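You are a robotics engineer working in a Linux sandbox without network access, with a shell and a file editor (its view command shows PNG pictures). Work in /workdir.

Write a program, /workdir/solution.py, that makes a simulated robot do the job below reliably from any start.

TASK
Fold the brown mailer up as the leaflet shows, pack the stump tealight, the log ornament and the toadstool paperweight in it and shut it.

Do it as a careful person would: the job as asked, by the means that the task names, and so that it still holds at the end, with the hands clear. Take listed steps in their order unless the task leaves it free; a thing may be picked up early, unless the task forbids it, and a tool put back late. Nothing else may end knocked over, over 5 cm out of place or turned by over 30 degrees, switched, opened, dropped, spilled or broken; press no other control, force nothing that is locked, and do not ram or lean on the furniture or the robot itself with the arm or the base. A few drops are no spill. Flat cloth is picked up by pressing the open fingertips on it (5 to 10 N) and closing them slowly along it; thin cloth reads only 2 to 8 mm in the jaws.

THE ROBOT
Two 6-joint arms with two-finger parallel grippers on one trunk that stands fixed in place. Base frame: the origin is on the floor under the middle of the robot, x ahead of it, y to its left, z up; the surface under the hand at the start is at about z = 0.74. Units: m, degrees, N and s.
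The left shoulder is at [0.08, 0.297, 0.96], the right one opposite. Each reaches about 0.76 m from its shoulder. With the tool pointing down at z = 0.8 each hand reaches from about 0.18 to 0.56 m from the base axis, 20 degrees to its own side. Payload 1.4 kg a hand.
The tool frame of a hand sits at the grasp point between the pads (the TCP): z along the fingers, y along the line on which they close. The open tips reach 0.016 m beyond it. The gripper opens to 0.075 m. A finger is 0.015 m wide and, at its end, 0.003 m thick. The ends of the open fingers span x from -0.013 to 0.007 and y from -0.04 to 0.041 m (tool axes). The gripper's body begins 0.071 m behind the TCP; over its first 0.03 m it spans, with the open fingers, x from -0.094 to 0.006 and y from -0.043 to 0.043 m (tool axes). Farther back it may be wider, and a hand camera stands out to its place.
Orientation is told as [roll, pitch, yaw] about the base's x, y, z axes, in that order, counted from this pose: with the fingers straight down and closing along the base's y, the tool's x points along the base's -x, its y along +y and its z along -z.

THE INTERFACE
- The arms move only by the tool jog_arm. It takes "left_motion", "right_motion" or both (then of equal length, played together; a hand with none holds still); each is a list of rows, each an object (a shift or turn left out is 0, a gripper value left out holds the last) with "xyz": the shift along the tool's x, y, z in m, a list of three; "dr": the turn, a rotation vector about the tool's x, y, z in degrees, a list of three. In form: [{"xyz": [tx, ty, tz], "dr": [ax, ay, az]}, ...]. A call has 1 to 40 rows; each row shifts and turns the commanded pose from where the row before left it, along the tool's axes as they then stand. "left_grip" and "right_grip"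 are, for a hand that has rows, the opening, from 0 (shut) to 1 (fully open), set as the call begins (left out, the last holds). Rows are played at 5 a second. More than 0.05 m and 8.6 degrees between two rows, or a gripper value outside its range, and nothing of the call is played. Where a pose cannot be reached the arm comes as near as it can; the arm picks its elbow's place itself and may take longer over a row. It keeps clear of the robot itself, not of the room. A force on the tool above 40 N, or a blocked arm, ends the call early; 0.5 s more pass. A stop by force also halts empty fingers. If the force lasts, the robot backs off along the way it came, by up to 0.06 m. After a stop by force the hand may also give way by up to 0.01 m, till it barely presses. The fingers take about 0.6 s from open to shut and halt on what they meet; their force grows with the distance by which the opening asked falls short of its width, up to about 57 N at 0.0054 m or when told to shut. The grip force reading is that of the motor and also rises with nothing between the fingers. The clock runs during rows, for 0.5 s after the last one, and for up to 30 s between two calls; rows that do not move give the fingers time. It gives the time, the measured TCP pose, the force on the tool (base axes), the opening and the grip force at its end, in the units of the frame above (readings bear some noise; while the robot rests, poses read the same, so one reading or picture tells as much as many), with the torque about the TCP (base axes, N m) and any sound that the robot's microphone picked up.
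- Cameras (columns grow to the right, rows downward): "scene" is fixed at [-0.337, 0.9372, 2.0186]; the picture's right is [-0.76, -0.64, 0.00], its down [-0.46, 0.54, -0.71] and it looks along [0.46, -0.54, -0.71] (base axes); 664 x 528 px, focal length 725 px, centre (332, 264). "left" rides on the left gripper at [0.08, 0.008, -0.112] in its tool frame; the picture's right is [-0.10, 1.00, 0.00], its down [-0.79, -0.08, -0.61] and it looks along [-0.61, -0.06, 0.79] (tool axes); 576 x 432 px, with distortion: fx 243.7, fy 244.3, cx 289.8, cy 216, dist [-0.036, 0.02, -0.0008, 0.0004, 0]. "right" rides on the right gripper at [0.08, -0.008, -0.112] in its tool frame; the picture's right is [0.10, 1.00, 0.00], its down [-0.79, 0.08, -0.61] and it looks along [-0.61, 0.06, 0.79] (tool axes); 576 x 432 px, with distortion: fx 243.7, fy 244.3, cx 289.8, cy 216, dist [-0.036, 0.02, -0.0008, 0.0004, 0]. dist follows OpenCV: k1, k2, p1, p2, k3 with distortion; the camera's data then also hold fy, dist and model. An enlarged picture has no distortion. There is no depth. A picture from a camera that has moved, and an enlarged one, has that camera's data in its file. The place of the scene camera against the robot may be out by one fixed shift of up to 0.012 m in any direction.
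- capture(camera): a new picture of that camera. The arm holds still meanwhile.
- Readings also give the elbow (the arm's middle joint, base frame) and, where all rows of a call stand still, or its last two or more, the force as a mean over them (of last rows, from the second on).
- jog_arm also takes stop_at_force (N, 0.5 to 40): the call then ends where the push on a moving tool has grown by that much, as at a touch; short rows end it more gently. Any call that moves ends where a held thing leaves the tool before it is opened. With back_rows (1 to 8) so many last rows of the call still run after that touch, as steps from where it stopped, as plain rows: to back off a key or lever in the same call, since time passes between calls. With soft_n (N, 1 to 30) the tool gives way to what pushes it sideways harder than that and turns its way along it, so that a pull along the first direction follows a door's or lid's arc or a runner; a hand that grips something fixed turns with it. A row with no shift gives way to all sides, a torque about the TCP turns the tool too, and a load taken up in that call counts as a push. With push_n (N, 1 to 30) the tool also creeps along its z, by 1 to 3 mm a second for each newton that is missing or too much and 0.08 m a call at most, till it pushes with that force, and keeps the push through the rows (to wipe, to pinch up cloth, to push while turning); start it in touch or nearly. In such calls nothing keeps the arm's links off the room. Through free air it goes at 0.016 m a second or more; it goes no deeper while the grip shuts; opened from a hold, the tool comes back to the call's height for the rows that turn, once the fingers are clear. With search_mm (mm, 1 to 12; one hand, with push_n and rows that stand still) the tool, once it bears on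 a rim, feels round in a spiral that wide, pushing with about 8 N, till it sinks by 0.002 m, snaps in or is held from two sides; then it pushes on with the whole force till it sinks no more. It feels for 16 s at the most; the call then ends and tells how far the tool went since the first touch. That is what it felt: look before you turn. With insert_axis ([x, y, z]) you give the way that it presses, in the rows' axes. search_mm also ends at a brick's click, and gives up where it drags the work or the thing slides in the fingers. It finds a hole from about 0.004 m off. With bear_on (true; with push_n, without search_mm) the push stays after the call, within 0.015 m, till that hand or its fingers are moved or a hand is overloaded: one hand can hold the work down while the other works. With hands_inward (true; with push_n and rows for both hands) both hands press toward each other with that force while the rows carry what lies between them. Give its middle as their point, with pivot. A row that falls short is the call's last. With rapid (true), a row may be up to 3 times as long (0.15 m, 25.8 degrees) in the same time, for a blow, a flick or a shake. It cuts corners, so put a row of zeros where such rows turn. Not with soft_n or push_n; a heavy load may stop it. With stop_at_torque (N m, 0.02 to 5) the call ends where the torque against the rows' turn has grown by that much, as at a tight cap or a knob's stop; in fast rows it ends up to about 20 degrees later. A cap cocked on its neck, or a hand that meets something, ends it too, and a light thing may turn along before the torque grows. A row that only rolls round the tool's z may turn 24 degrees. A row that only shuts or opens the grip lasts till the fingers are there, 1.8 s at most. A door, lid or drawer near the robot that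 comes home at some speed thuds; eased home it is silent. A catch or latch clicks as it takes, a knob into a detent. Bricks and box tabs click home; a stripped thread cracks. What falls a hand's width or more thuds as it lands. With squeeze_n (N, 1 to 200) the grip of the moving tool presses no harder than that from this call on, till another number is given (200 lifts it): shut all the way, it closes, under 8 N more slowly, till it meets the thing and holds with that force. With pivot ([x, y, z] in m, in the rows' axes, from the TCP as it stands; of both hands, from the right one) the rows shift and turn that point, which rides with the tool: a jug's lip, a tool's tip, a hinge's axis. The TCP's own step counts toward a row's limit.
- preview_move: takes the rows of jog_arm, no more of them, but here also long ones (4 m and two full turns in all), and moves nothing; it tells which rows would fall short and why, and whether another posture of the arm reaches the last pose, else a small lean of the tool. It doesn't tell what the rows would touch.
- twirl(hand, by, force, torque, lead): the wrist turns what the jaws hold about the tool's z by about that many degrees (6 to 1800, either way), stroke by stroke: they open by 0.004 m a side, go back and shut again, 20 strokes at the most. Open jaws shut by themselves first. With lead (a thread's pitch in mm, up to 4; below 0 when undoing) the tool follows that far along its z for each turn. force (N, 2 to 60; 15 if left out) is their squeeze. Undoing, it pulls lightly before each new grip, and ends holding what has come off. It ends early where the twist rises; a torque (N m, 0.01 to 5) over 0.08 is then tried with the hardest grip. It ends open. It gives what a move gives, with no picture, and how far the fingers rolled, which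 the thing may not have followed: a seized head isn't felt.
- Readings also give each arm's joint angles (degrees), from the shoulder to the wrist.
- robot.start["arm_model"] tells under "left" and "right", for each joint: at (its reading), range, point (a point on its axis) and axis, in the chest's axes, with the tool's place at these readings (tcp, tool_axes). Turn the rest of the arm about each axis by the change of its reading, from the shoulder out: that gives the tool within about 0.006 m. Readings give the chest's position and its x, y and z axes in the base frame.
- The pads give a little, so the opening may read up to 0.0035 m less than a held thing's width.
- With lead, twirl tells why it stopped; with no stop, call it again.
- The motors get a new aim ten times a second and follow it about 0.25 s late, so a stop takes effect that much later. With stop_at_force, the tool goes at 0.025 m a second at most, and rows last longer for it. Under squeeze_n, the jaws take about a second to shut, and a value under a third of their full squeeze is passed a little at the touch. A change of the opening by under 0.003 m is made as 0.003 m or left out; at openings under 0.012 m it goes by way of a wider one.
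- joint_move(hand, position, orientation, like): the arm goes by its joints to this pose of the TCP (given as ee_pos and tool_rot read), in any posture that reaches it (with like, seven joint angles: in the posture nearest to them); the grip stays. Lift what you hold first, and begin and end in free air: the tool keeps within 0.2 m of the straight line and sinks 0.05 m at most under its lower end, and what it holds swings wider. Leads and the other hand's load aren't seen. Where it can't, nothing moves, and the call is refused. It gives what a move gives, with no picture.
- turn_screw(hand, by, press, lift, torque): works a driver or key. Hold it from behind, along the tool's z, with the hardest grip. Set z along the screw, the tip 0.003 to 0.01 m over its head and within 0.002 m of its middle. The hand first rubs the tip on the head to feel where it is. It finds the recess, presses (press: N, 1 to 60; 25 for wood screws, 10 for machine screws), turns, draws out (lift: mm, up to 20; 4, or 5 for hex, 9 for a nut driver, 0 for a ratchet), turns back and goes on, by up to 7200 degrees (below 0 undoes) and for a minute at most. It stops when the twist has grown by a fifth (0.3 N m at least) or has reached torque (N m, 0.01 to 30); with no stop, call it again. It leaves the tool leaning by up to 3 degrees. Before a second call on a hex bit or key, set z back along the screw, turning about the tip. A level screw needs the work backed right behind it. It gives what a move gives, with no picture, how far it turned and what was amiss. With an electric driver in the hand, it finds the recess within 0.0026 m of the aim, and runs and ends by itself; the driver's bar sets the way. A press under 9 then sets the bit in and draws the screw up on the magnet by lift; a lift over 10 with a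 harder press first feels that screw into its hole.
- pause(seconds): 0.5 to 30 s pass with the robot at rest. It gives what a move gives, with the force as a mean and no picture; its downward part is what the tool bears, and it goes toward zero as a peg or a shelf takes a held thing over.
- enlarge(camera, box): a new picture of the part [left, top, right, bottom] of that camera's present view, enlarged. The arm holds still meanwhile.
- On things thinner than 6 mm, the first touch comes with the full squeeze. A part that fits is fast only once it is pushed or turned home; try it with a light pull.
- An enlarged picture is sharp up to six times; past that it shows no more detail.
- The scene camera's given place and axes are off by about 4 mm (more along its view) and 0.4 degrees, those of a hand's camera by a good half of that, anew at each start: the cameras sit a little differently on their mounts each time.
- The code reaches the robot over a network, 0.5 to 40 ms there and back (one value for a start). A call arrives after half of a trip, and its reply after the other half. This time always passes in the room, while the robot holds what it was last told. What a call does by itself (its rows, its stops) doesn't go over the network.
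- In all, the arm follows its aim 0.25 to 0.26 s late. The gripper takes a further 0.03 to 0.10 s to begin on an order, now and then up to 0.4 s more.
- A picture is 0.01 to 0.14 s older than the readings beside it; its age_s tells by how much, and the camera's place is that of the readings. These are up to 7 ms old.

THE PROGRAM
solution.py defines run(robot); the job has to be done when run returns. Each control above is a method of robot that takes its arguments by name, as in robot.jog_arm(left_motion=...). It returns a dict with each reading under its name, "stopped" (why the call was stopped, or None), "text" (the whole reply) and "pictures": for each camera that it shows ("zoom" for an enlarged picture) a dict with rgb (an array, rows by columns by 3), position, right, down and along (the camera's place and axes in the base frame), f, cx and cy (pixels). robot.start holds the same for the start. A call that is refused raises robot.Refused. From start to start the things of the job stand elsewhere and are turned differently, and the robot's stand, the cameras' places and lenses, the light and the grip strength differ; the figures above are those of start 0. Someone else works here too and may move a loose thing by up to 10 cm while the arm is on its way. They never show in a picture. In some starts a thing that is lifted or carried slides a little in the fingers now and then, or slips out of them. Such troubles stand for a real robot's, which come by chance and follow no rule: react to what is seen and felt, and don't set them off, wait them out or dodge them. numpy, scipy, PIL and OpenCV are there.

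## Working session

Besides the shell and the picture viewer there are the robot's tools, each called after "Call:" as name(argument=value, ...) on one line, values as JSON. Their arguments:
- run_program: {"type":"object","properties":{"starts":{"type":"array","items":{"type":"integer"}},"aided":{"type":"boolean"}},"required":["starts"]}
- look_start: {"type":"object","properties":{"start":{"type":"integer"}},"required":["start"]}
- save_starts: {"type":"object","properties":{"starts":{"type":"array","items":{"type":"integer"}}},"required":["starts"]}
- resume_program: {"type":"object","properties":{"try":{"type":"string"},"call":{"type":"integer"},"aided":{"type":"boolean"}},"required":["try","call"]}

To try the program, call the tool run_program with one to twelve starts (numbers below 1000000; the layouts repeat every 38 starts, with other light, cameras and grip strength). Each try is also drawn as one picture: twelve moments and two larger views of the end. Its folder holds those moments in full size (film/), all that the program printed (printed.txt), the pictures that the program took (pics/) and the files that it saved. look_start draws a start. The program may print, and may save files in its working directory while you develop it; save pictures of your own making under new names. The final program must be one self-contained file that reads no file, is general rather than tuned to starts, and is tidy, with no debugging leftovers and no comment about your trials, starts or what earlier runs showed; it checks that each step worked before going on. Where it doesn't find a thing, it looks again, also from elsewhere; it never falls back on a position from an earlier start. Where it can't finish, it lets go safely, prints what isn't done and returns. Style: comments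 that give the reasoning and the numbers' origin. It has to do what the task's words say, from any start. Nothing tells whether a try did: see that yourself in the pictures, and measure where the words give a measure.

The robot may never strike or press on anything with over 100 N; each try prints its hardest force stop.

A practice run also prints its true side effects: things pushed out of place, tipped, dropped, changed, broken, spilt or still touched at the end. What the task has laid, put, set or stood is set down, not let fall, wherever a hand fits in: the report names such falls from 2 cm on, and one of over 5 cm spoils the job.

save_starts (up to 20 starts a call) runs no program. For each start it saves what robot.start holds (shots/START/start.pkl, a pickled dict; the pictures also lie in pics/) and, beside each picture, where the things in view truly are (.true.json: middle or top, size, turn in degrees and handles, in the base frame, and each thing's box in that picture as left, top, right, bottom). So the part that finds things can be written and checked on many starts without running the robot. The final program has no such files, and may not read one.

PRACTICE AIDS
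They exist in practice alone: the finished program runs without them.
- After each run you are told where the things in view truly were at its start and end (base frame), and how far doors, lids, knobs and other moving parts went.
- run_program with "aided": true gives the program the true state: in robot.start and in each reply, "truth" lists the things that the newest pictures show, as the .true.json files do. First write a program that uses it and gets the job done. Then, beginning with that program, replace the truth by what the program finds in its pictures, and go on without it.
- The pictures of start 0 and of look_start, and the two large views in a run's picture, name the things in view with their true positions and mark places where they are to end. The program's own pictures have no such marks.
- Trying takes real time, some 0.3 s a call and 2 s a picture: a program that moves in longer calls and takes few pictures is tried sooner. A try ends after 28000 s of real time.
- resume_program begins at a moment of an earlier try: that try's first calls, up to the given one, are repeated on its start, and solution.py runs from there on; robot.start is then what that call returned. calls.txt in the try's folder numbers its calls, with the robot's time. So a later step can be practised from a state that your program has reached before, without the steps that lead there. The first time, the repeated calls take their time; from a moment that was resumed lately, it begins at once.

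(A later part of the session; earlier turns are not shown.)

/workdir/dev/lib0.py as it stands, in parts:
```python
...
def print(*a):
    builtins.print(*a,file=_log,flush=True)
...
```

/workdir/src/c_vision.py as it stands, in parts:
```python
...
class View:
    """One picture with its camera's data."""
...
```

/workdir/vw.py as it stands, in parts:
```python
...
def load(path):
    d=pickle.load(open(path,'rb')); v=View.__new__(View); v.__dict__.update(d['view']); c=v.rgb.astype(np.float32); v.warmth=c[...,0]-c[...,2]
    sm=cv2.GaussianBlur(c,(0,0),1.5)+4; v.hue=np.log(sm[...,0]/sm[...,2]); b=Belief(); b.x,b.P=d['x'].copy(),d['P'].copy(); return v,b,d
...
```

```bash
cd /workdir; cat t_table.py t_find.py t1.py dry.py col.py; cat L LS mont.py
```

```text
import pickle
for f in('a_geom','b_belief','c_vision'): exec(open(f'src/{f}.py').read())
ims=[]
for s in range(38):
    S=pickle.load(open(f'/workdir/shots/{s}/start.pkl','rb')); b=Belief(); v=View('scene',S['pictures']['scene'],S)
    g=np.stack(np.meshgrid(np.arange(950,50,-5.),np.arange(650,-600,-5.),indexing='ij'),-1)
    im,seen=table_map(b,v,v.rgb,g); im=(255*(im/255)**.6).astype(np.uint8); 
    for x in (200,400,600,800): im[(950-x)//5,::5]=(255,255,0)
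    cv2.putText(im,str(s),(5,20),0,.6,(255,0,0),2); ims.append(im)
ims+=[ims[0]*0]*4
cv2.imwrite('/workdir/v/a.png',np.vstack([np.hstack(ims[k:k+7]) for k in range(0,42,7)])[:,:,::-1])
import pickle,time,sys
for f in('a_geom','b_belief','c_vision'): exec(open(f'src/{f}.py').read())
from rect import truth
from fit0 import mpose
np.set_printoptions(precision=2,suppress=True,linewidth=200)
for s in range(38):
    S=pickle.load(open(f'shots/{s}/start.pkl','rb')); b=Belief(); t=time.time()
    v=View('scene',S['pictures']['scene'],S); p,sc=find_blank(b,v); M,c=mpose(truth(s).values()); yaw=np.degrees(np.arctan2(M[1,0],M[0,0]))
    print(s,'%.2f'%sc,np.round([p[0]-c[0],p[1]-c[1],wrap(p[2]-yaw)]),np.round([*c[:2],yaw]),end=' | ' if s%2==0 else '\n')
print(time.time()-t, {tuple(np.round(pickle.load(open(f'shots/{s}/start.pkl','rb'))['chest position'],3)) for s in range(38)})
exec(open('dry.py').read()); exec(open('dev/y0.py').read()); exec(open('dev/y1.py').read())
s=Dry(421,0,-90,{'back':89,'front':89,**{k+e:90 for e in '+-' for k in ('outer','top','inner','front ear','back ear')}})
for h in HANDS: s.goal[h]=s.at(h,-25,170,135,0,25,15)
s.skip=('inner','top','front ear','back ear','lid','tuck'); s.set({'wing+':95,'wing-':95})
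s.goal[L]=s.at(L,0,91,62,0,20,42); s.goal[R]=s.at(R,40,25,220,90,50,-25); s.set({'lid':75}); run(s); print(s.t)
"""Dry run: an exact robot; reports joint margins and clearances of every move. usage: from dry import *; s=dry(x,y,yaw,angles)"""
import sys,glob,builtins
exec(open('/workdir/col.py').read().split("if __name__")[0])
for f in sorted(glob.glob('/workdir/src/*.py'))[1:]: exec(open(f).read())
exec(open('/workdir/dev/x0.py').read().replace("_log = open('log.txt', 'w')","_log = sys.stdout"))
def panel_pieces(b):
    out={}
    for n,(R,t,_) in b.panels(b.x).items():
        o=PANELS[n][3]; out[n]=(np.c_[o,np.zeros(len(o))]@R.T+t,1.5)
    return out
class Dry(Job):
    quiet=False; worst=None; skip=()
    def __init__(s,x,y,yaw,angles={}):
        s.belief=b=Belief(); b.x[:]=0; b.x[b.at['mailer']]=x,y,yaw; s.set(angles)
        s.goal={h:(np.array([300,400*SIDE[h],950.]),attitude(0)) for h in HANDS}; s.w={h:0 for h in HANDS}; s.t=0; s.n=0; s.trim={h:np.zeros(3) for h in HANDS}
        s.reply={'time':0,'stopped':None,'text':''}; s.robot=s
    def set(s,angles):
        for k,v in angles.items(): s.belief.x[s.belief.index(k)]=v
    def pose(s,h): return s.goal[h]
    def opening(s,h): return s.w[h] or 2
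    def force(s,h): return np.zeros(3)
    def look(s,*a): pass
    shot=mark=say=observe=scene_box=look
    def pause(s,**k): pass
    def move(s,paths,step=40,swing=8,grip=None,rest=0,**o):
        s.w.update(grip or {}); rep={}; s.t+=.7+.2*rest
        def note(k,v,what):
            if k not in rep or v<rep[k][0]: rep[k]=(v,what)
        P=panel_pieces(s.belief); P={k:v for k,v in P.items() if not k.startswith(s.skip or '#')}
        for k in range(max([len(p) for p in paths.values()],default=0)):
            legs={h:(s.goal[h],paths[h][k] if k<len(paths.get(h,())) else s.goal[h]) for h in HANDS}
            s.t+=.2*max(1,np.ceil(max(max(np.linalg.norm(b[0]-a[0])/step,np.linalg.norm(turn_vector(a[1].T@b[1]))/swing) for a,b in legs.values())-.01))
            n=int(max(max(np.linalg.norm(b[0]-a[0])/25,np.linalg.norm(turn_vector(a[1].T@b[1]))/10) for a,b in legs.values()))+1
            for i in range(n):
                A={}
                for h,(a,b) in legs.items():
                    p,R=blend(a,b,(i+1)/n); J=joints(h,p,R); tag='%s%d'%(h[0],k)
                    if J is None: note('joint',-99,tag); continue
                    A[h]=arm_pieces(h,p,R,s.w[h])
                    if h not in paths: continue
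                    m=np.minimum(J[0]-JOINT_RANGE[:,0],JOINT_RANGE[:,1]-J[0]); note('joint',m.min(),tag+' J%d'%(m.argmin()+1))
                    d,pa,pb=nearest(A[h],P,skip=('tip+','tip-')); note('card',d,'%s %s/%s'%(tag,pa,pb))
                    for nm,(v,r) in A[h].items():
                        if nm in('upper','fore'): continue
                        if not nm.startswith('tip'): note('table',v[:,2].min()-r-TABLE,tag+' '+nm)
                        near=v[abs(v[:,1])<330]
                        if len(near): note('x',near[:,0].min()-r,tag+' '+nm)
                if len(A)==2:
                    d,pa,pb=nearest(A['left'],A['right']); note('arms',d,'%d %s/%s'%(k,pa,pb))
            for h in HANDS: s.goal[h]=legs[h][1]
        lim=dict(joint=8,card=8,table=22,x=205,arms=45); f=sys._getframe(1); f=f.f_back if f.f_code.co_name=='steer' else f
        bad=['%s %.0f (%s)'%(k,v,w) for k,(v,w) in rep.items() if v<lim[k]]
        if bad and not s.quiet: builtins.print('%s:%d'%(f.f_code.co_name,f.f_lineno),'; '.join(bad))
        s.rep=rep
        return True
# commands under load lie beyond the true pose; the dry run checks the true poses
pressing=lambda hand,pose,point,force: pose
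import pickle,re,itertools
for f in('a_geom',): exec(open(f'/workdir/src/{f}.py').read())
np.set_printoptions(precision=1,suppress=True,linewidth=200)
from scipy.optimize import nnls
def cdist(A,B):
    "distance between convex hulls (0 if they meet), Gilbert/Wolfe with nnls"
    v=A.mean(0)-B.mean(0); S=[]
    for _ in range(25):
        w=A[np.argmin(A@v)]-B[np.argmax(B@v)]
        if S and v@v-v@w<1e-3*np.linalg.norm(v)+1e-6: break
        S.append(w); M=np.array(S); l=nnls(np.r_[M.T,np.full((1,len(S)),1e4)],np.r_[0,0,0,1e4])[0]; v=l@M/l.sum(); S=[s for s,k in zip(S,l) if k>0]
        if v@v<1e-4: return 0.
    return np.linalg.norm(v)
def cyl(cx,cy,r,z0,z1): return np.array([[cx+r*np.cos(a),cy+r*np.sin(a),z] for a in np.arange(12)*np.pi/6 for z in(z0,z1)])
def hand_pieces(hand,w):
    F=fingers(w); y=8*SIDE[hand]
    c=np.array([80,y,-112.]); al=np.array([-.61,-.06*y/8,.79]); r=np.array([-.1*y/8,1,0]); d=np.cross(al,r)
    return {'plate':(F[0],0),'tip+':(F[1],0),'root+':(F[2],0),'tip-':(F[3],0),'root-':(F[4],0),'motor':(cyl(-44,0,30,-135,-90),0),'nub':(block(-96,-73,-15,15,-115,-90),0),
      'cam':(np.array([c+al*a+r*b+d*e for a in(0,-24) for b in(-12,12) for e in(-12,12)]),0),'stick':(np.array([c-al*12,[-15,0,-135.]]),5)}
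def arm_pieces(hand,p,R,w):
    P={k:(v@R.T+p,r) for k,(v,r) in hand_pieces(hand,w).items()}
    q,pt,ax=joints(hand,p,R)
    P['j6']=(np.array([p+R@[-44,0,-140],p+R@[-44,0,-170]]),30)
    P['j5']=(np.array([pt[4]-ax[4]*5,pt[4]-ax[4]*45]),30)
    P['j4']=(np.array([pt[3]-ax[3]*10,pt[3]+ax[3]*10]),30)
    P['l4']=(np.array([pt[3],pt[4]-ax[4]*40]),28)
    P['fore']=(np.array([pt[3],pt[2]+60*np.cross(unit(pt[3]-pt[2]),ax[2])]),25)
    P['upper']=(pt[1:3],32)
    return P
def nearest(A,B,skip=()):
    best=(1e9,None,None); L=[]
    for a,(pa,ra) in A.items():
        ca=pa.mean(0); sa=np.linalg.norm(pa-ca,axis=1).max()+ra
        for b,(pb,rb) in B.items():
            if a in skip or b in skip or (a,b) in skip: continue
            cb=pb.mean(0); L.append((np.linalg.norm(ca-cb)-sa-np.linalg.norm(pb-cb,axis=1).max()-rb,a,b))
    for lo,a,b in sorted(L):
        if lo>best[0]: break
        d=cdist(A[a][0],B[b][0])-A[a][1]-B[b][1]
        if d<best[0]: best=(d,a,b)
    return best
if __name__=='__main__':
    D=pickle.load(open('runs/013_start25/probe.pkl','rb')); G={}; free=[]
    for d in D:
        m=re.search(r'row (\d+): ([^;)]*)',d['text']); 
        def at(k): return nearest(*[arm_pieces(h,d['p'][h]-d['d']*SIDE[h]*3.6*k,d['R'][h],d['w']) for h in HANDS])
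        if not m: free.append(round(at(39)[0])); continue
        k=int(m[1])
        if k==1 or 'other arm' not in m[2]: G.setdefault(m[2]+str(k==1),[]).append(round(at(0)[0])); continue
        x,a,b=at(k-1.5); G.setdefault('/'.join(sorted([a.strip('+-'),b.strip('+-')]))+(' open' if d['w']>9 else ''),[]).append(round(x))
    for k,v in sorted(G.items()): print(k,sorted(v))
    print('free',sorted(free))
#!/bin/bash
# L run-prefix [from-pattern]: log without the calibration part
for d in /workdir/runs/$1*; do echo "== $d"; awk -v p="${2:-^mailer|^MARK}" 'f; $0~p{f=1}' $d/log.txt | cut -c1-${W:-210}; done
#!/bin/bash
# log of the closing phase without the locked panels
W=400 /workdir/L $1 . | sed -E 's/([fb]e|outer|top|inner)[+-]:(8[5-9]|9[0-5]) //g; s/(front|back):(8[89]|9[012]) //g; s/wing[+-]:9[3-6] //g' | cut -c1-${2:-150}
import sys,cv2,numpy as np,glob
# usage: mont.py run cols gain scale pics...
def mont(files,cols,gain=1,scale=1,out='v/a.png'):
    t=[]
    for f in files:
        im=cv2.imread(f); im=(255*np.clip(im/255.*gain,0,1)**0.8).astype(np.uint8)
        im=cv2.resize(im,(int(664*scale),int(528*scale)),interpolation=cv2.INTER_AREA)
        cv2.putText(im,f.split('/')[-1][:-4],(4,16),0,.5,(0,255,255),1); t.append(im)
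    while len(t)%cols: t.append(t[0]*0)
    cv2.imwrite(out,np.vstack([np.hstack(t[k:k+cols]) for k in range(0,len(t),cols)]))
if __name__=='__main__':
    run=sorted(glob.glob('runs/*'))[-1] if sys.argv[1]=='last' else glob.glob('runs/'+sys.argv[1]+'*')[0]
    fs=[]
    for p in sys.argv[5:]: fs+=sorted(f for f in glob.glob(run+'/'+(p if '/' in p else 'pics/'+p)+'*.png') if '/000_' not in f or p.startswith('000'))
    mont(fs,int(sys.argv[2]),float(sys.argv[3]),float(sys.argv[4]))
```

```bash
cd /workdir && python3 -c "
import json
d=json.load(open('shots/22/pics/000_scene.true.json'))
print(d.keys() if isinstance(d,dict) else type(d))
for t in d['things']: print(t)
"; ls shots/22 shots/22/pics; cat runs/053*/printed.txt | head -30
```

```text
dict_keys(['time_s', 'things'])
{'name': 'brown mailer', 'centre': [0.407, 0.004, 0.741], 'size': [0.186, 0.108, 0.003], 'yaw': -101.0, 'tilt': 0, 'foot_top_z': [0.74, 0.743], 'box': [276, 283, 355, 351]}
{'name': 'stump tealight', 'centre': [0.324, 0.222, 0.75], 'size': [0.051, 0.051, 0.02], 'yaw': 47.0, 'tilt': 0, 'foot_top_z': [0.74, 0.76], 'box': [221, 252, 247, 274]}
{'name': 'brown mailer inside', 'top': [0.411, 0.003, 0.743], 'size': [0.142, 0.081], 'yaw': -101.0}
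{'name': 'log ornament', 'centre': [0.447, 0.277, 0.75], 'size': [0.07, 0.021, 0.02], 'yaw': -112.0, 'tilt': 0, 'foot_top_z': [0.74, 0.76], 'box': [276, 225, 287, 250]}
{'name': 'toadstool paperweight', 'centre': [0.598, -0.297, 0.75], 'size': [0.046, 0.045, 0.02], 'yaw': -25.0, 'tilt': 0, 'foot_top_z': [0.74, 0.76], 'box': [482, 375, 512, 399]}
{'name': 'brown mailer left front ear', 'centre': [0.348, 0.131, 0.741], 'handles': [[0.355, 0.148, 0.741]], 'moves': 'turns', 'axis': [0.98, -0.19, 0.0], 'pivot': [0.341, 0.108, 0.741], 'now': -0.0, 'shut_open': [90.0, 0.0], 'box': [246, 277, 275, 295]}
{'name': 'brown mailer right front ear', 'centre': [0.304, -0.092, 0.741], 'handles': [[0.305, -0.111, 0.741]], 'moves': 'turns', 'axis': [-0.98, 0.19, 0.0], 'pivot': [0.307, -0.068, 0.741], 'now': -0.0, 'shut_open': [90.0, 0.0], 'box': [260, 349, 296, 372]}
{'name': 'brown mailer front wall', 'centre': [0.325, 0.02, 0.741], 'moves': 'turns', 'axis': [0.19, 0.98, 0.0], 'pivot': [0.354, 0.014, 0.741], 'now': 0.0, 'shut_open': [90.0, 0.0], 'box': [246, 291, 293, 355]}
{'name': 'brown mailer left outer wall', 'centre': [0.43, 0.125, 0.741], 'moves': 'turns', 'axis': [0.98, -0.19, 0.0], 'pivot': [0.425, 0.096, 0.741], 'now': -0.0, 'shut_open': [90.0, 0.0], 'box': [271, 267, 331, 290]}
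{'name': 'brown mailer left wall top', 'centre': [0.437, 0.157, 0.741], 'moves': 'turns', 'axis': [0.98, -0.19, 0.0], 'pivot': [0.436, 0.153, 0.741], 'now': 0.0, 'shut_open': [90.0, 0.0], 'box': [272, 266, 323, 273]}
{'name': 'brown mailer left inner wall', 'centre': [0.443, 0.189, 0.741], 'handles': [[0.447, 0.209, 0.741]], 'moves': 'turns', 'axis': [0.98, -0.19, 0.0], 'pivot': [0.437, 0.16, 0.741], 'now': 0.0, 'shut_open': [90.0, 0.0], 'box': [270, 251, 323, 272]}
{'name': 'brown mailer right outer wall', 'centre': [0.383, -0.117, 0.741], 'moves': 'turns', 'axis': [-0.98, 0.19, 0.0], 'pivot': [0.389, -0.088, 0.741], 'now': -0.0, 'shut_open': [90.0, 0.0], 'box': [293, 342, 365, 374]}
{'name': 'brown mailer right wall top', 'centre': [0.377, -0.149, 0.741], 'moves': 'turns', 'axis': [-0.98, 0.19, 0.0], 'pivot': [0.378, -0.146, 0.741], 'now': 0.0, 'shut_open': [90.0, 0.0], 'box': [302, 364, 363, 375]}
{'name': 'brown mailer right inner wall', 'centre': [0.371, -0.181, 0.741], 'handles': [[0.367, -0.202, 0.741]], 'moves': 'turns', 'axis': [-0.98, 0.19, 0.0], 'pivot': [0.376, -0.152, 0.741], 'now': 0.0, 'shut_open': [90.0, 0.0], 'box': [302, 366, 370, 400]}
{'name': 'brown mailer left back ear', 'centre': [0.509, 0.1, 0.741], 'handles': [[0.509, 0.118, 0.741]], 'moves': 'turns', 'axis': [0.98, -0.19, 0.0], 'pivot': [0.507, 0.076, 0.741], 'now': 0.0, 'shut_open': [90.0, 0.0], 'box': [328, 268, 360, 284]}
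{'name': 'brown mailer right back ear', 'centre': [0.466, -0.123, 0.741], 'handles': [[0.458, -0.141, 0.741]], 'moves': 'turns', 'axis': [-0.98, 0.19, 0.0], 'pivot': [0.472, -0.1, 0.741], 'now': 0.0, 'shut_open': [90.0, 0.0], 'box': [356, 336, 389, 359]}
shots/22:
pics
start.pkl

shots/22/pics:
000_left.json
000_left.png
000_left.true.json
000_right.json
000_right.png
000_right.true.json
000_scene.json
000_scene.png
000_scene.true.json
```

```bash
cd /workdir && python3 - <<'E'
import cv2,numpy as np
ims=[cv2.imread(f'shots/{s}/pics/000_scene.png') for s in (22,3,20,5,8,31)]
cv2.imwrite('v/a.png',np.vstack([np.hstack(ims[:3]),np.hstack(ims[3:])]))
E
```

```text
(no output)
```

View /workdir/v/a.png

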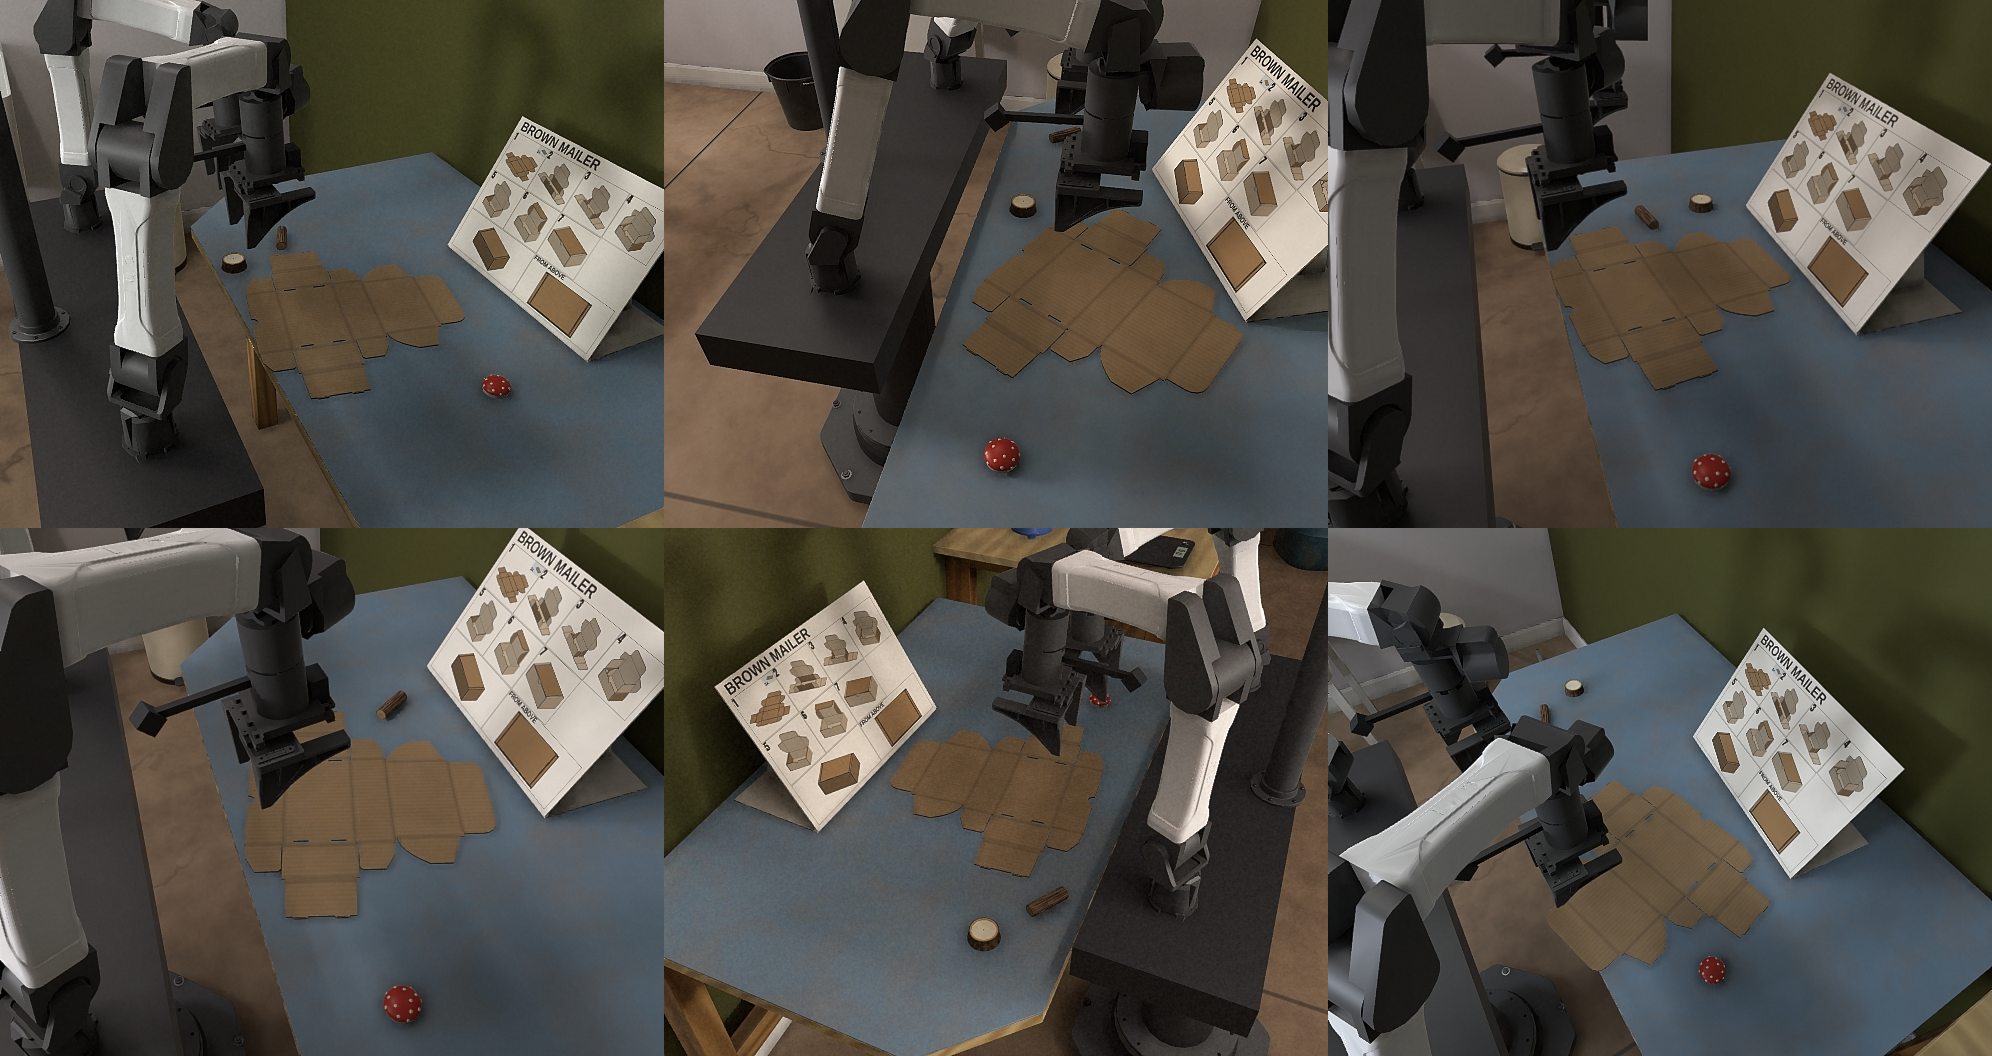

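```bash
cd /workdir && python3 t_table.py && python3 - <<'E'
import json,glob,numpy as np
names=set()
for s in range(38):
    T={}
    for c in ('scene','left','right'):
        for t in json.load(open(f'shots/{s}/pics/000_{c}.true.json'))['things']:
            T[t['name']]=t; names.add(t['name'])
    def f(n):
        t=T.get(n)
        return '%s'%(None if t is None else (round(t['centre'][0]*1000),round(t['centre'][1]*1000),round(t.get('yaw',0))),)
    print(s,f('brown mailer'),f('stump tealight'),f('log ornament'),f('toadstool paperweight'))
print([n for n in names if not n.startswith('brown')])
E
```

```text
0 (444, 121, -66) (555, 380, -37) (369, 401, -105) (460, -317, 6)
1 (456, 78, -111) (373, 433, 106) (462, 455, 41) (452, -186, -81)
2 (540, -48, 108) (370, 99, -112) (362, 329, 146) (458, -311, -72)
3 (379, -120, -118) (267, 58, 12) (314, 325, 37) (330, -460, -46)
4 (323, 85, -30) (328, 381, 111) (242, 309, 117) (321, -295, -4)
5 (431, 27, -107) (391, 279, -1) (630, 201, -147) (419, -331, -12)
6 (319, -148, -53) (359, 133, -81) (292, 240, -110) (267, -382, 165)
7 (275, 159, -118) (494, 328, -33) (381, 455, -158) (313, -93, 3)
8 (365, 35, -84) (314, 386, 125) (247, 288, 57) (338, -290, -94)
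9 (374, 22, -131) (456, 319, 77) (303, 261, -134) (421, -309, -55)
10 (339, 117, -109) (455, 406, -11) (630, 299, -104) (478, -321, 94)
11 (406, 141, -96) (398, 418, 173) (296, 422, 9) (433, -268, -55)
12 (416, -58, 55) (376, 252, -164) (497, 338, 62) (510, -246, -157)
13 (343, 92, -70) (360, 417, -131) (468, 428, 35) (555, -131, 172)
14 (548, 44, 70) (544, 369, -152) (372, 307, 126) (481, -236, 169)
15 (475, 193, -102) (489, 470, -13) (513, 558, 96) (595, -112, 138)
16 (343, -22, -115) (640, 332, 115) (489, 305, 101) (455, -301, -48)
17 (407, 131, 176) (396, 418, 46) (639, 258, -26) (380, -246, -32)
18 (336, 93, -68) (264, 384, 44) (285, 511, -51) (238, -148, 179)
19 (323, -65, -18) (444, 260, 160) (253, 433, -161) (469, -253, -12)
20 (405, 87, -84) (617, 336, -89) (492, 313, 100) (406, -281, 74)
21 (415, 24, -123) (536, 416, 27) (568, 273, 153) (391, -319, -21)
22 (407, 4, -101) (324, 222, 47) (447, 277, -112) (598, -297, -25)
23 (426, 35, 128) (337, 428, -67) (417, 252, -47) (310, -329, 170)
24 (289, 87, -91) (280, 397, 168) (458, 357, 166) (502, -192, -151)
25 (375, 24, -74) (395, 351, 171) (594, 300, 91) (539, -203, -149)
26 (385, 50, -97) (339, 505, -36) (329, 342, -90) (460, -200, 174)
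27 (350, 102, -80) (568, 289, -173) (376, 467, 124) (473, -163, -138)
28 (481, 62, -60) (449, 503, -50) (366, 322, -38) (414, -226, -53)
29 (401, -56, -80) (538, 193, -144) (516, 333, -136) (597, -314, -68)
30 (455, 11, -68) (458, 375, 141) (628, 319, 9) (419, -224, 82)
31 (568, -49, 106) (609, 499, -7) (501, 439, 71) (503, -292, 154)
32 (447, 39, 24) (404, 362, 43) (491, 398, -55) (363, -155, -134)
33 (298, -93, -82) (362, 397, 108) (243, 233, -168) (488, -280, -67)
34 (386, -25, 74) (261, 418, -98) (481, 246, 140) (308, -333, 98)
35 (392, 73, -35) (305, 376, -89) (356, 514, -166) (296, -272, -147)
36 (349, -84, -101) (309, 179, 81) (490, 219, -157) (407, -386, -55)
37 (472, 135, -149) (623, 387, -166) (358, 314, -39) (476, -168, -41)
['toadstool paperweight', 'log ornament', 'resin scale', 'stump tealight']
```

View /workdir/v/a.png

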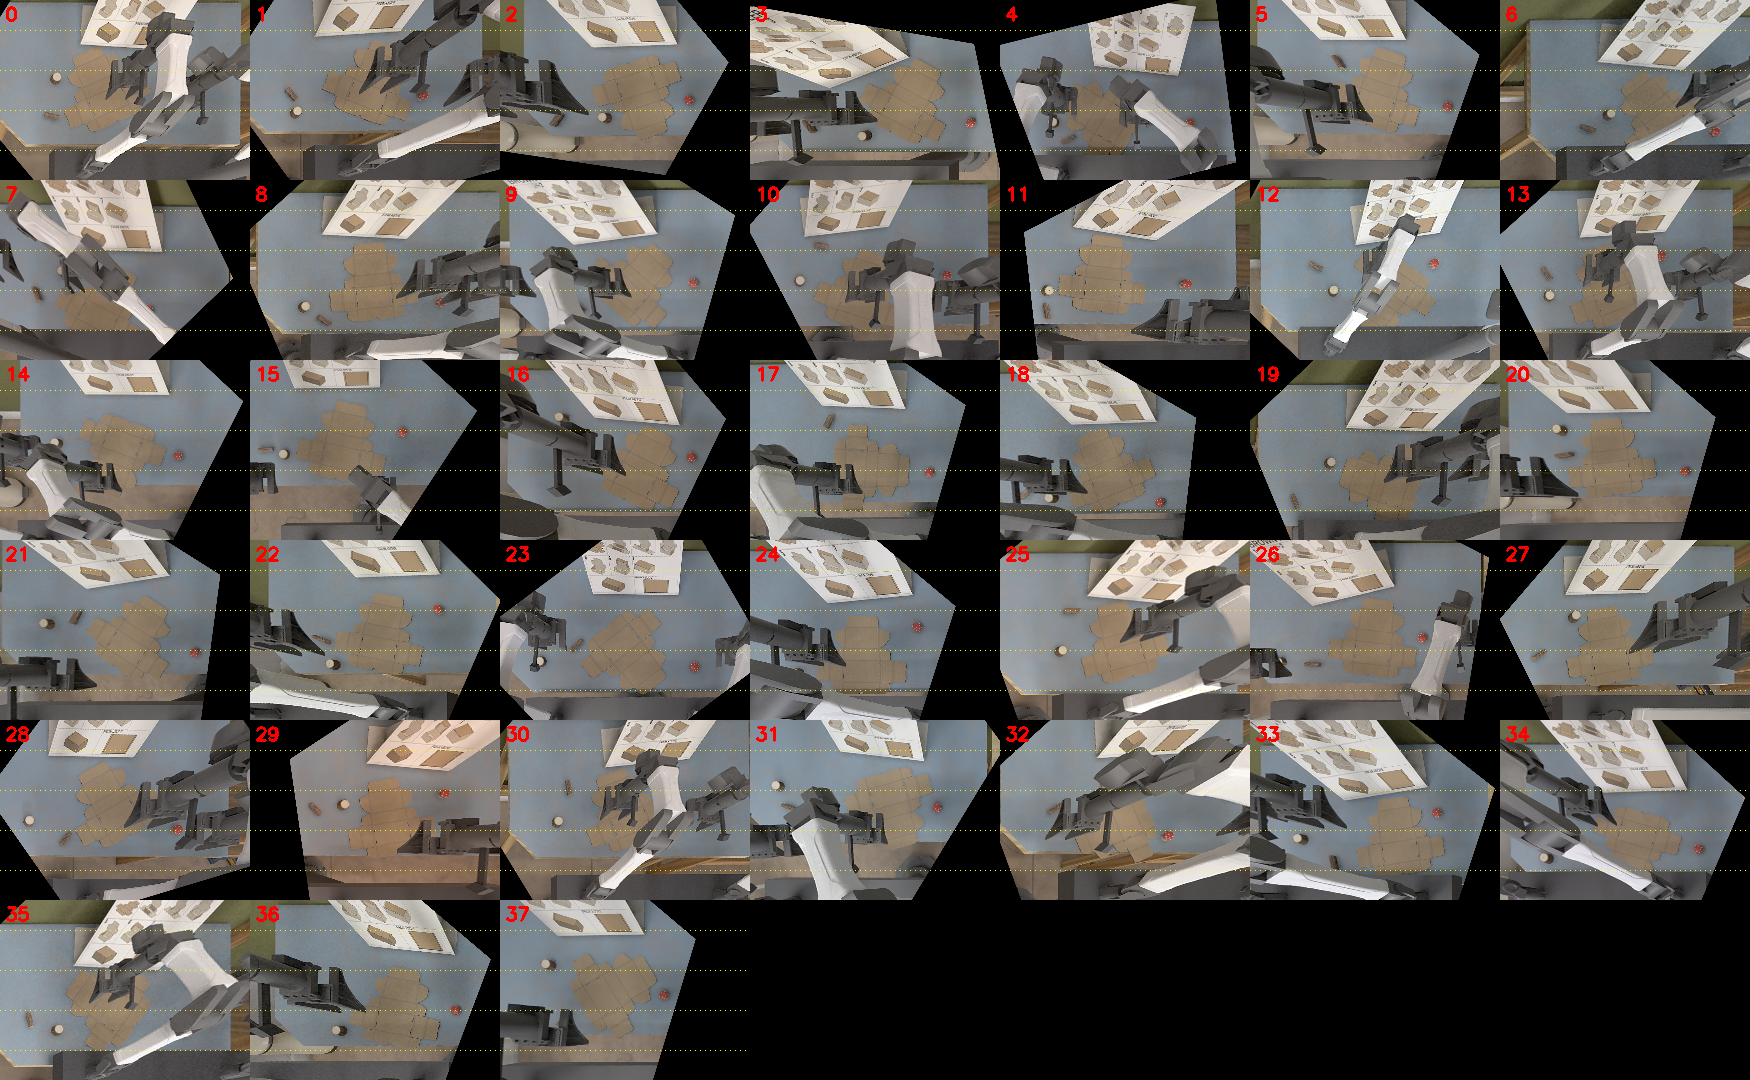

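```bash
cd /workdir && ls runs/*/view*.pkl | awk -F/ '{print $2}' | uniq -c | tr '\n' ' '; grep -h "^mailer\|MARK" runs/021*/log.txt runs/031*/log.txt | head; tail -3 runs/021*/log.txt; cat vw.py; cat dev/x3.py | head -30; grep -n "quarter\|slide_blank" dev/*.py | head
```

```text
      2 016_start22       2 016_start26      17 019_start22      17 019_start26      14 020_start22      14 020_start26      23 021_start22      17 021_start26       1 022_start22       3 030_start22       3 031_start22       3 046_start22       6 047_start22       3 048_start22 mailer [ 418.5    5.9 -101.3] [ 407.    4. -101.    0.]
MARK cal 21
MARK p1 49
mailer [384.5  47.1 -96.8] [385.  50. -97.   0.]
MARK cal 21
MARK p1 31
MARK back 86
MARK front 97
MARK p2 107
MARK ears+ 123
"""vw.py RUN n... : overlays the outline before (red) and after (green) the update on saved views -> v/a.png"""
import sys,glob,pickle
for f in sorted(glob.glob('/workdir/src/*.py')): exec(open(f).read())
exec(open('/workdir/dev/x0.py').read().replace("_log = open('log.txt', 'w')","_log = sys.stdout"))
def load(path):
    d=pickle.load(open(path,'rb')); v=View.__new__(View); v.__dict__.update(d['view']); c=v.rgb.astype(np.float32); v.warmth=c[...,0]-c[...,2]
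    sm=cv2.GaussianBlur(c,(0,0),1.5)+4; v.hue=np.log(sm[...,0]/sm[...,2]); b=Belief(); b.x,b.P=d['x'].copy(),d['P'].copy(); return v,b,d
def rig(b):
    s=Job.__new__(Job); s.belief=b; s.rng=np.random.default_rng(0); return s
def draw(v,b,xs,gain=1.3):
    im=(255*np.clip(v.rgb/255.*gain,0,1)**.8).astype(np.uint8)[...,::-1].copy()
    for x,col in xs:
        for u in Outline(b,v,x).uv: cv2.circle(im,(int(u[0]*4),int(u[1]*4)),4,col,-1,cv2.LINE_AA,2)
    return cv2.resize(im,(600,int(600*im.shape[0]/im.shape[1])),interpolation=cv2.INTER_AREA)
def sheet(ims,cols=3,out='/workdir/v/a.png'):
    H=max(i.shape[0] for i in ims); ims=[np.pad(i,((0,H-i.shape[0]),(0,0),(0,0))) for i in ims]
    while len(ims)%cols: ims.append(ims[0]*0)
    cv2.imwrite(out,np.vstack([np.hstack(ims[k:k+cols]) for k in range(0,len(ims),cols)]))
if __name__=='__main__':
    run=glob.glob('/workdir/runs/'+sys.argv[1]+'*')[0]; ims=[]
    for n in sys.argv[2:]:
        v,b,d=load('%s/view%03d.pkl'%(run,int(n))); x0=b.x.copy(); s=rig(b); sh=s.observe(v)
        print(n,'%.2f'%sh,b.x[b.at['mailer']],short(b.angles()),'| true',true_mailer(d['reply']),short(true_angles(d['reply'])))
        ims.append(draw(v,b,[(x0,(0,0,255)),(s.last_fit[3],(0,255,0))]))
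    sheet(ims,min(3,len(ims)))
def run(robot):
    s = Lab(robot); s.calibrate(); b = s.belief; s.mark('cal')
    y0 = true_mailer(robot.start)[1]
    s.stand_by(*HANDS)
    s.slide_blank(np.array([380, 40, -180.])); s.mark('p1')
    if abs(wrap(true_mailer(s.reply)[2] - 180)) > 15: return
    if y0 < 10:       # front wall, anchor on the back wall
        s.anchor('right', 70); h = 'left'
        s.pick_edge(h, 113, 59); s.shot(0, -60, 20, 110)
        for a in (45, 55, 70, 90): s.move({h: [s.on_panel(h, 54, a, 47, 42, 3)]}, step=8)
        s.robot.pause(seconds=20)
        s.move({h: [s.on_panel(h, 54, a, 47, 42) for a in (75, 60, 45, 30)]}, step=12)
        for top in (120, 150, 165, 178):
            s.move({h: [s.on_panel(h, 54, a, 47, 30, 4) for a in np.arange(top, 50, -15)[::-1]]}, step=12, rest=2)
            s.shot(0, -60, 20, 110)
            s.move({h: [s.on_panel(h, 54, a, 47, 42) for a in np.arange(top, top / 2 - 25, -15)]}, step=12)
        s.move({h: [s.on_panel(h, 54, 60, 80, 42)]}); s.shot(0, -60, 20, 110)
    else:
        s.anchor('left', 25); h = 'right'
        s.pick_edge(h, 271, 53); s.shot(0, 200, 20, 110)
        for o, z in ((252, 36), (243, 48), (236, 62)): s.move({h: [s.pad(h, o, z, 45, (-2, 1))]}, step=8)
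        s.shot(0, 200, 40, 110)
        for a in (30, 45, 60, 75, 90, 100, 108): s.move({h: [s.pad(h, 54 + 192 * cos(a), 192 * sin(a), 45)]}, step=20)
        s.shot(0, 0, 100, 200); s.look('scene')
        s.move({h: [s.pad(h, 54 + 192 * cos(a), 192 * sin(a), 45) for a in (90, 75, 60, 45)]}); s.shot(0, 100, 100, 200)
        s.mark('half')
dev/x3.py:5:    s.slide_blank(np.array([380, 40, -180.])); s.mark('p1')
dev/y0.py:59:def quarter(s, target):
dev/y0_053.py:59:def quarter(s, target):tail: option used in invalid context -- 3
```

```bash
cd /workdir && cat > t3.py <<'E'
import pickle
for f in('a_geom','b_belief','c_vision'): exec(open(f'src/{f}.py').read())
rows=[]
for s in (22,29,8,16):
    S=pickle.load(open(f'shots/{s}/start.pkl','rb')); r=[]
    for c in ('scene','left'):
        v=View(c,S['pictures'][c],S)
        im=cv2.resize(v.rgb,(480,370),interpolation=cv2.INTER_AREA)
        h=cv2.applyColorMap(np.clip((v.hue+.6)/2*255,0,255).astype(np.uint8),cv2.COLORMAP_TURBO)[:,:,::-1]
        r+=[(255*(im/255)**.7).astype(np.uint8),cv2.resize(h,(480,370),interpolation=cv2.INTER_AREA)]
    rows.append(np.hstack(r))
cv2.imwrite('v/a.png',np.vstack(rows)[:,:,::-1])
E
python3 t3.py
```

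```text
(no output)
```

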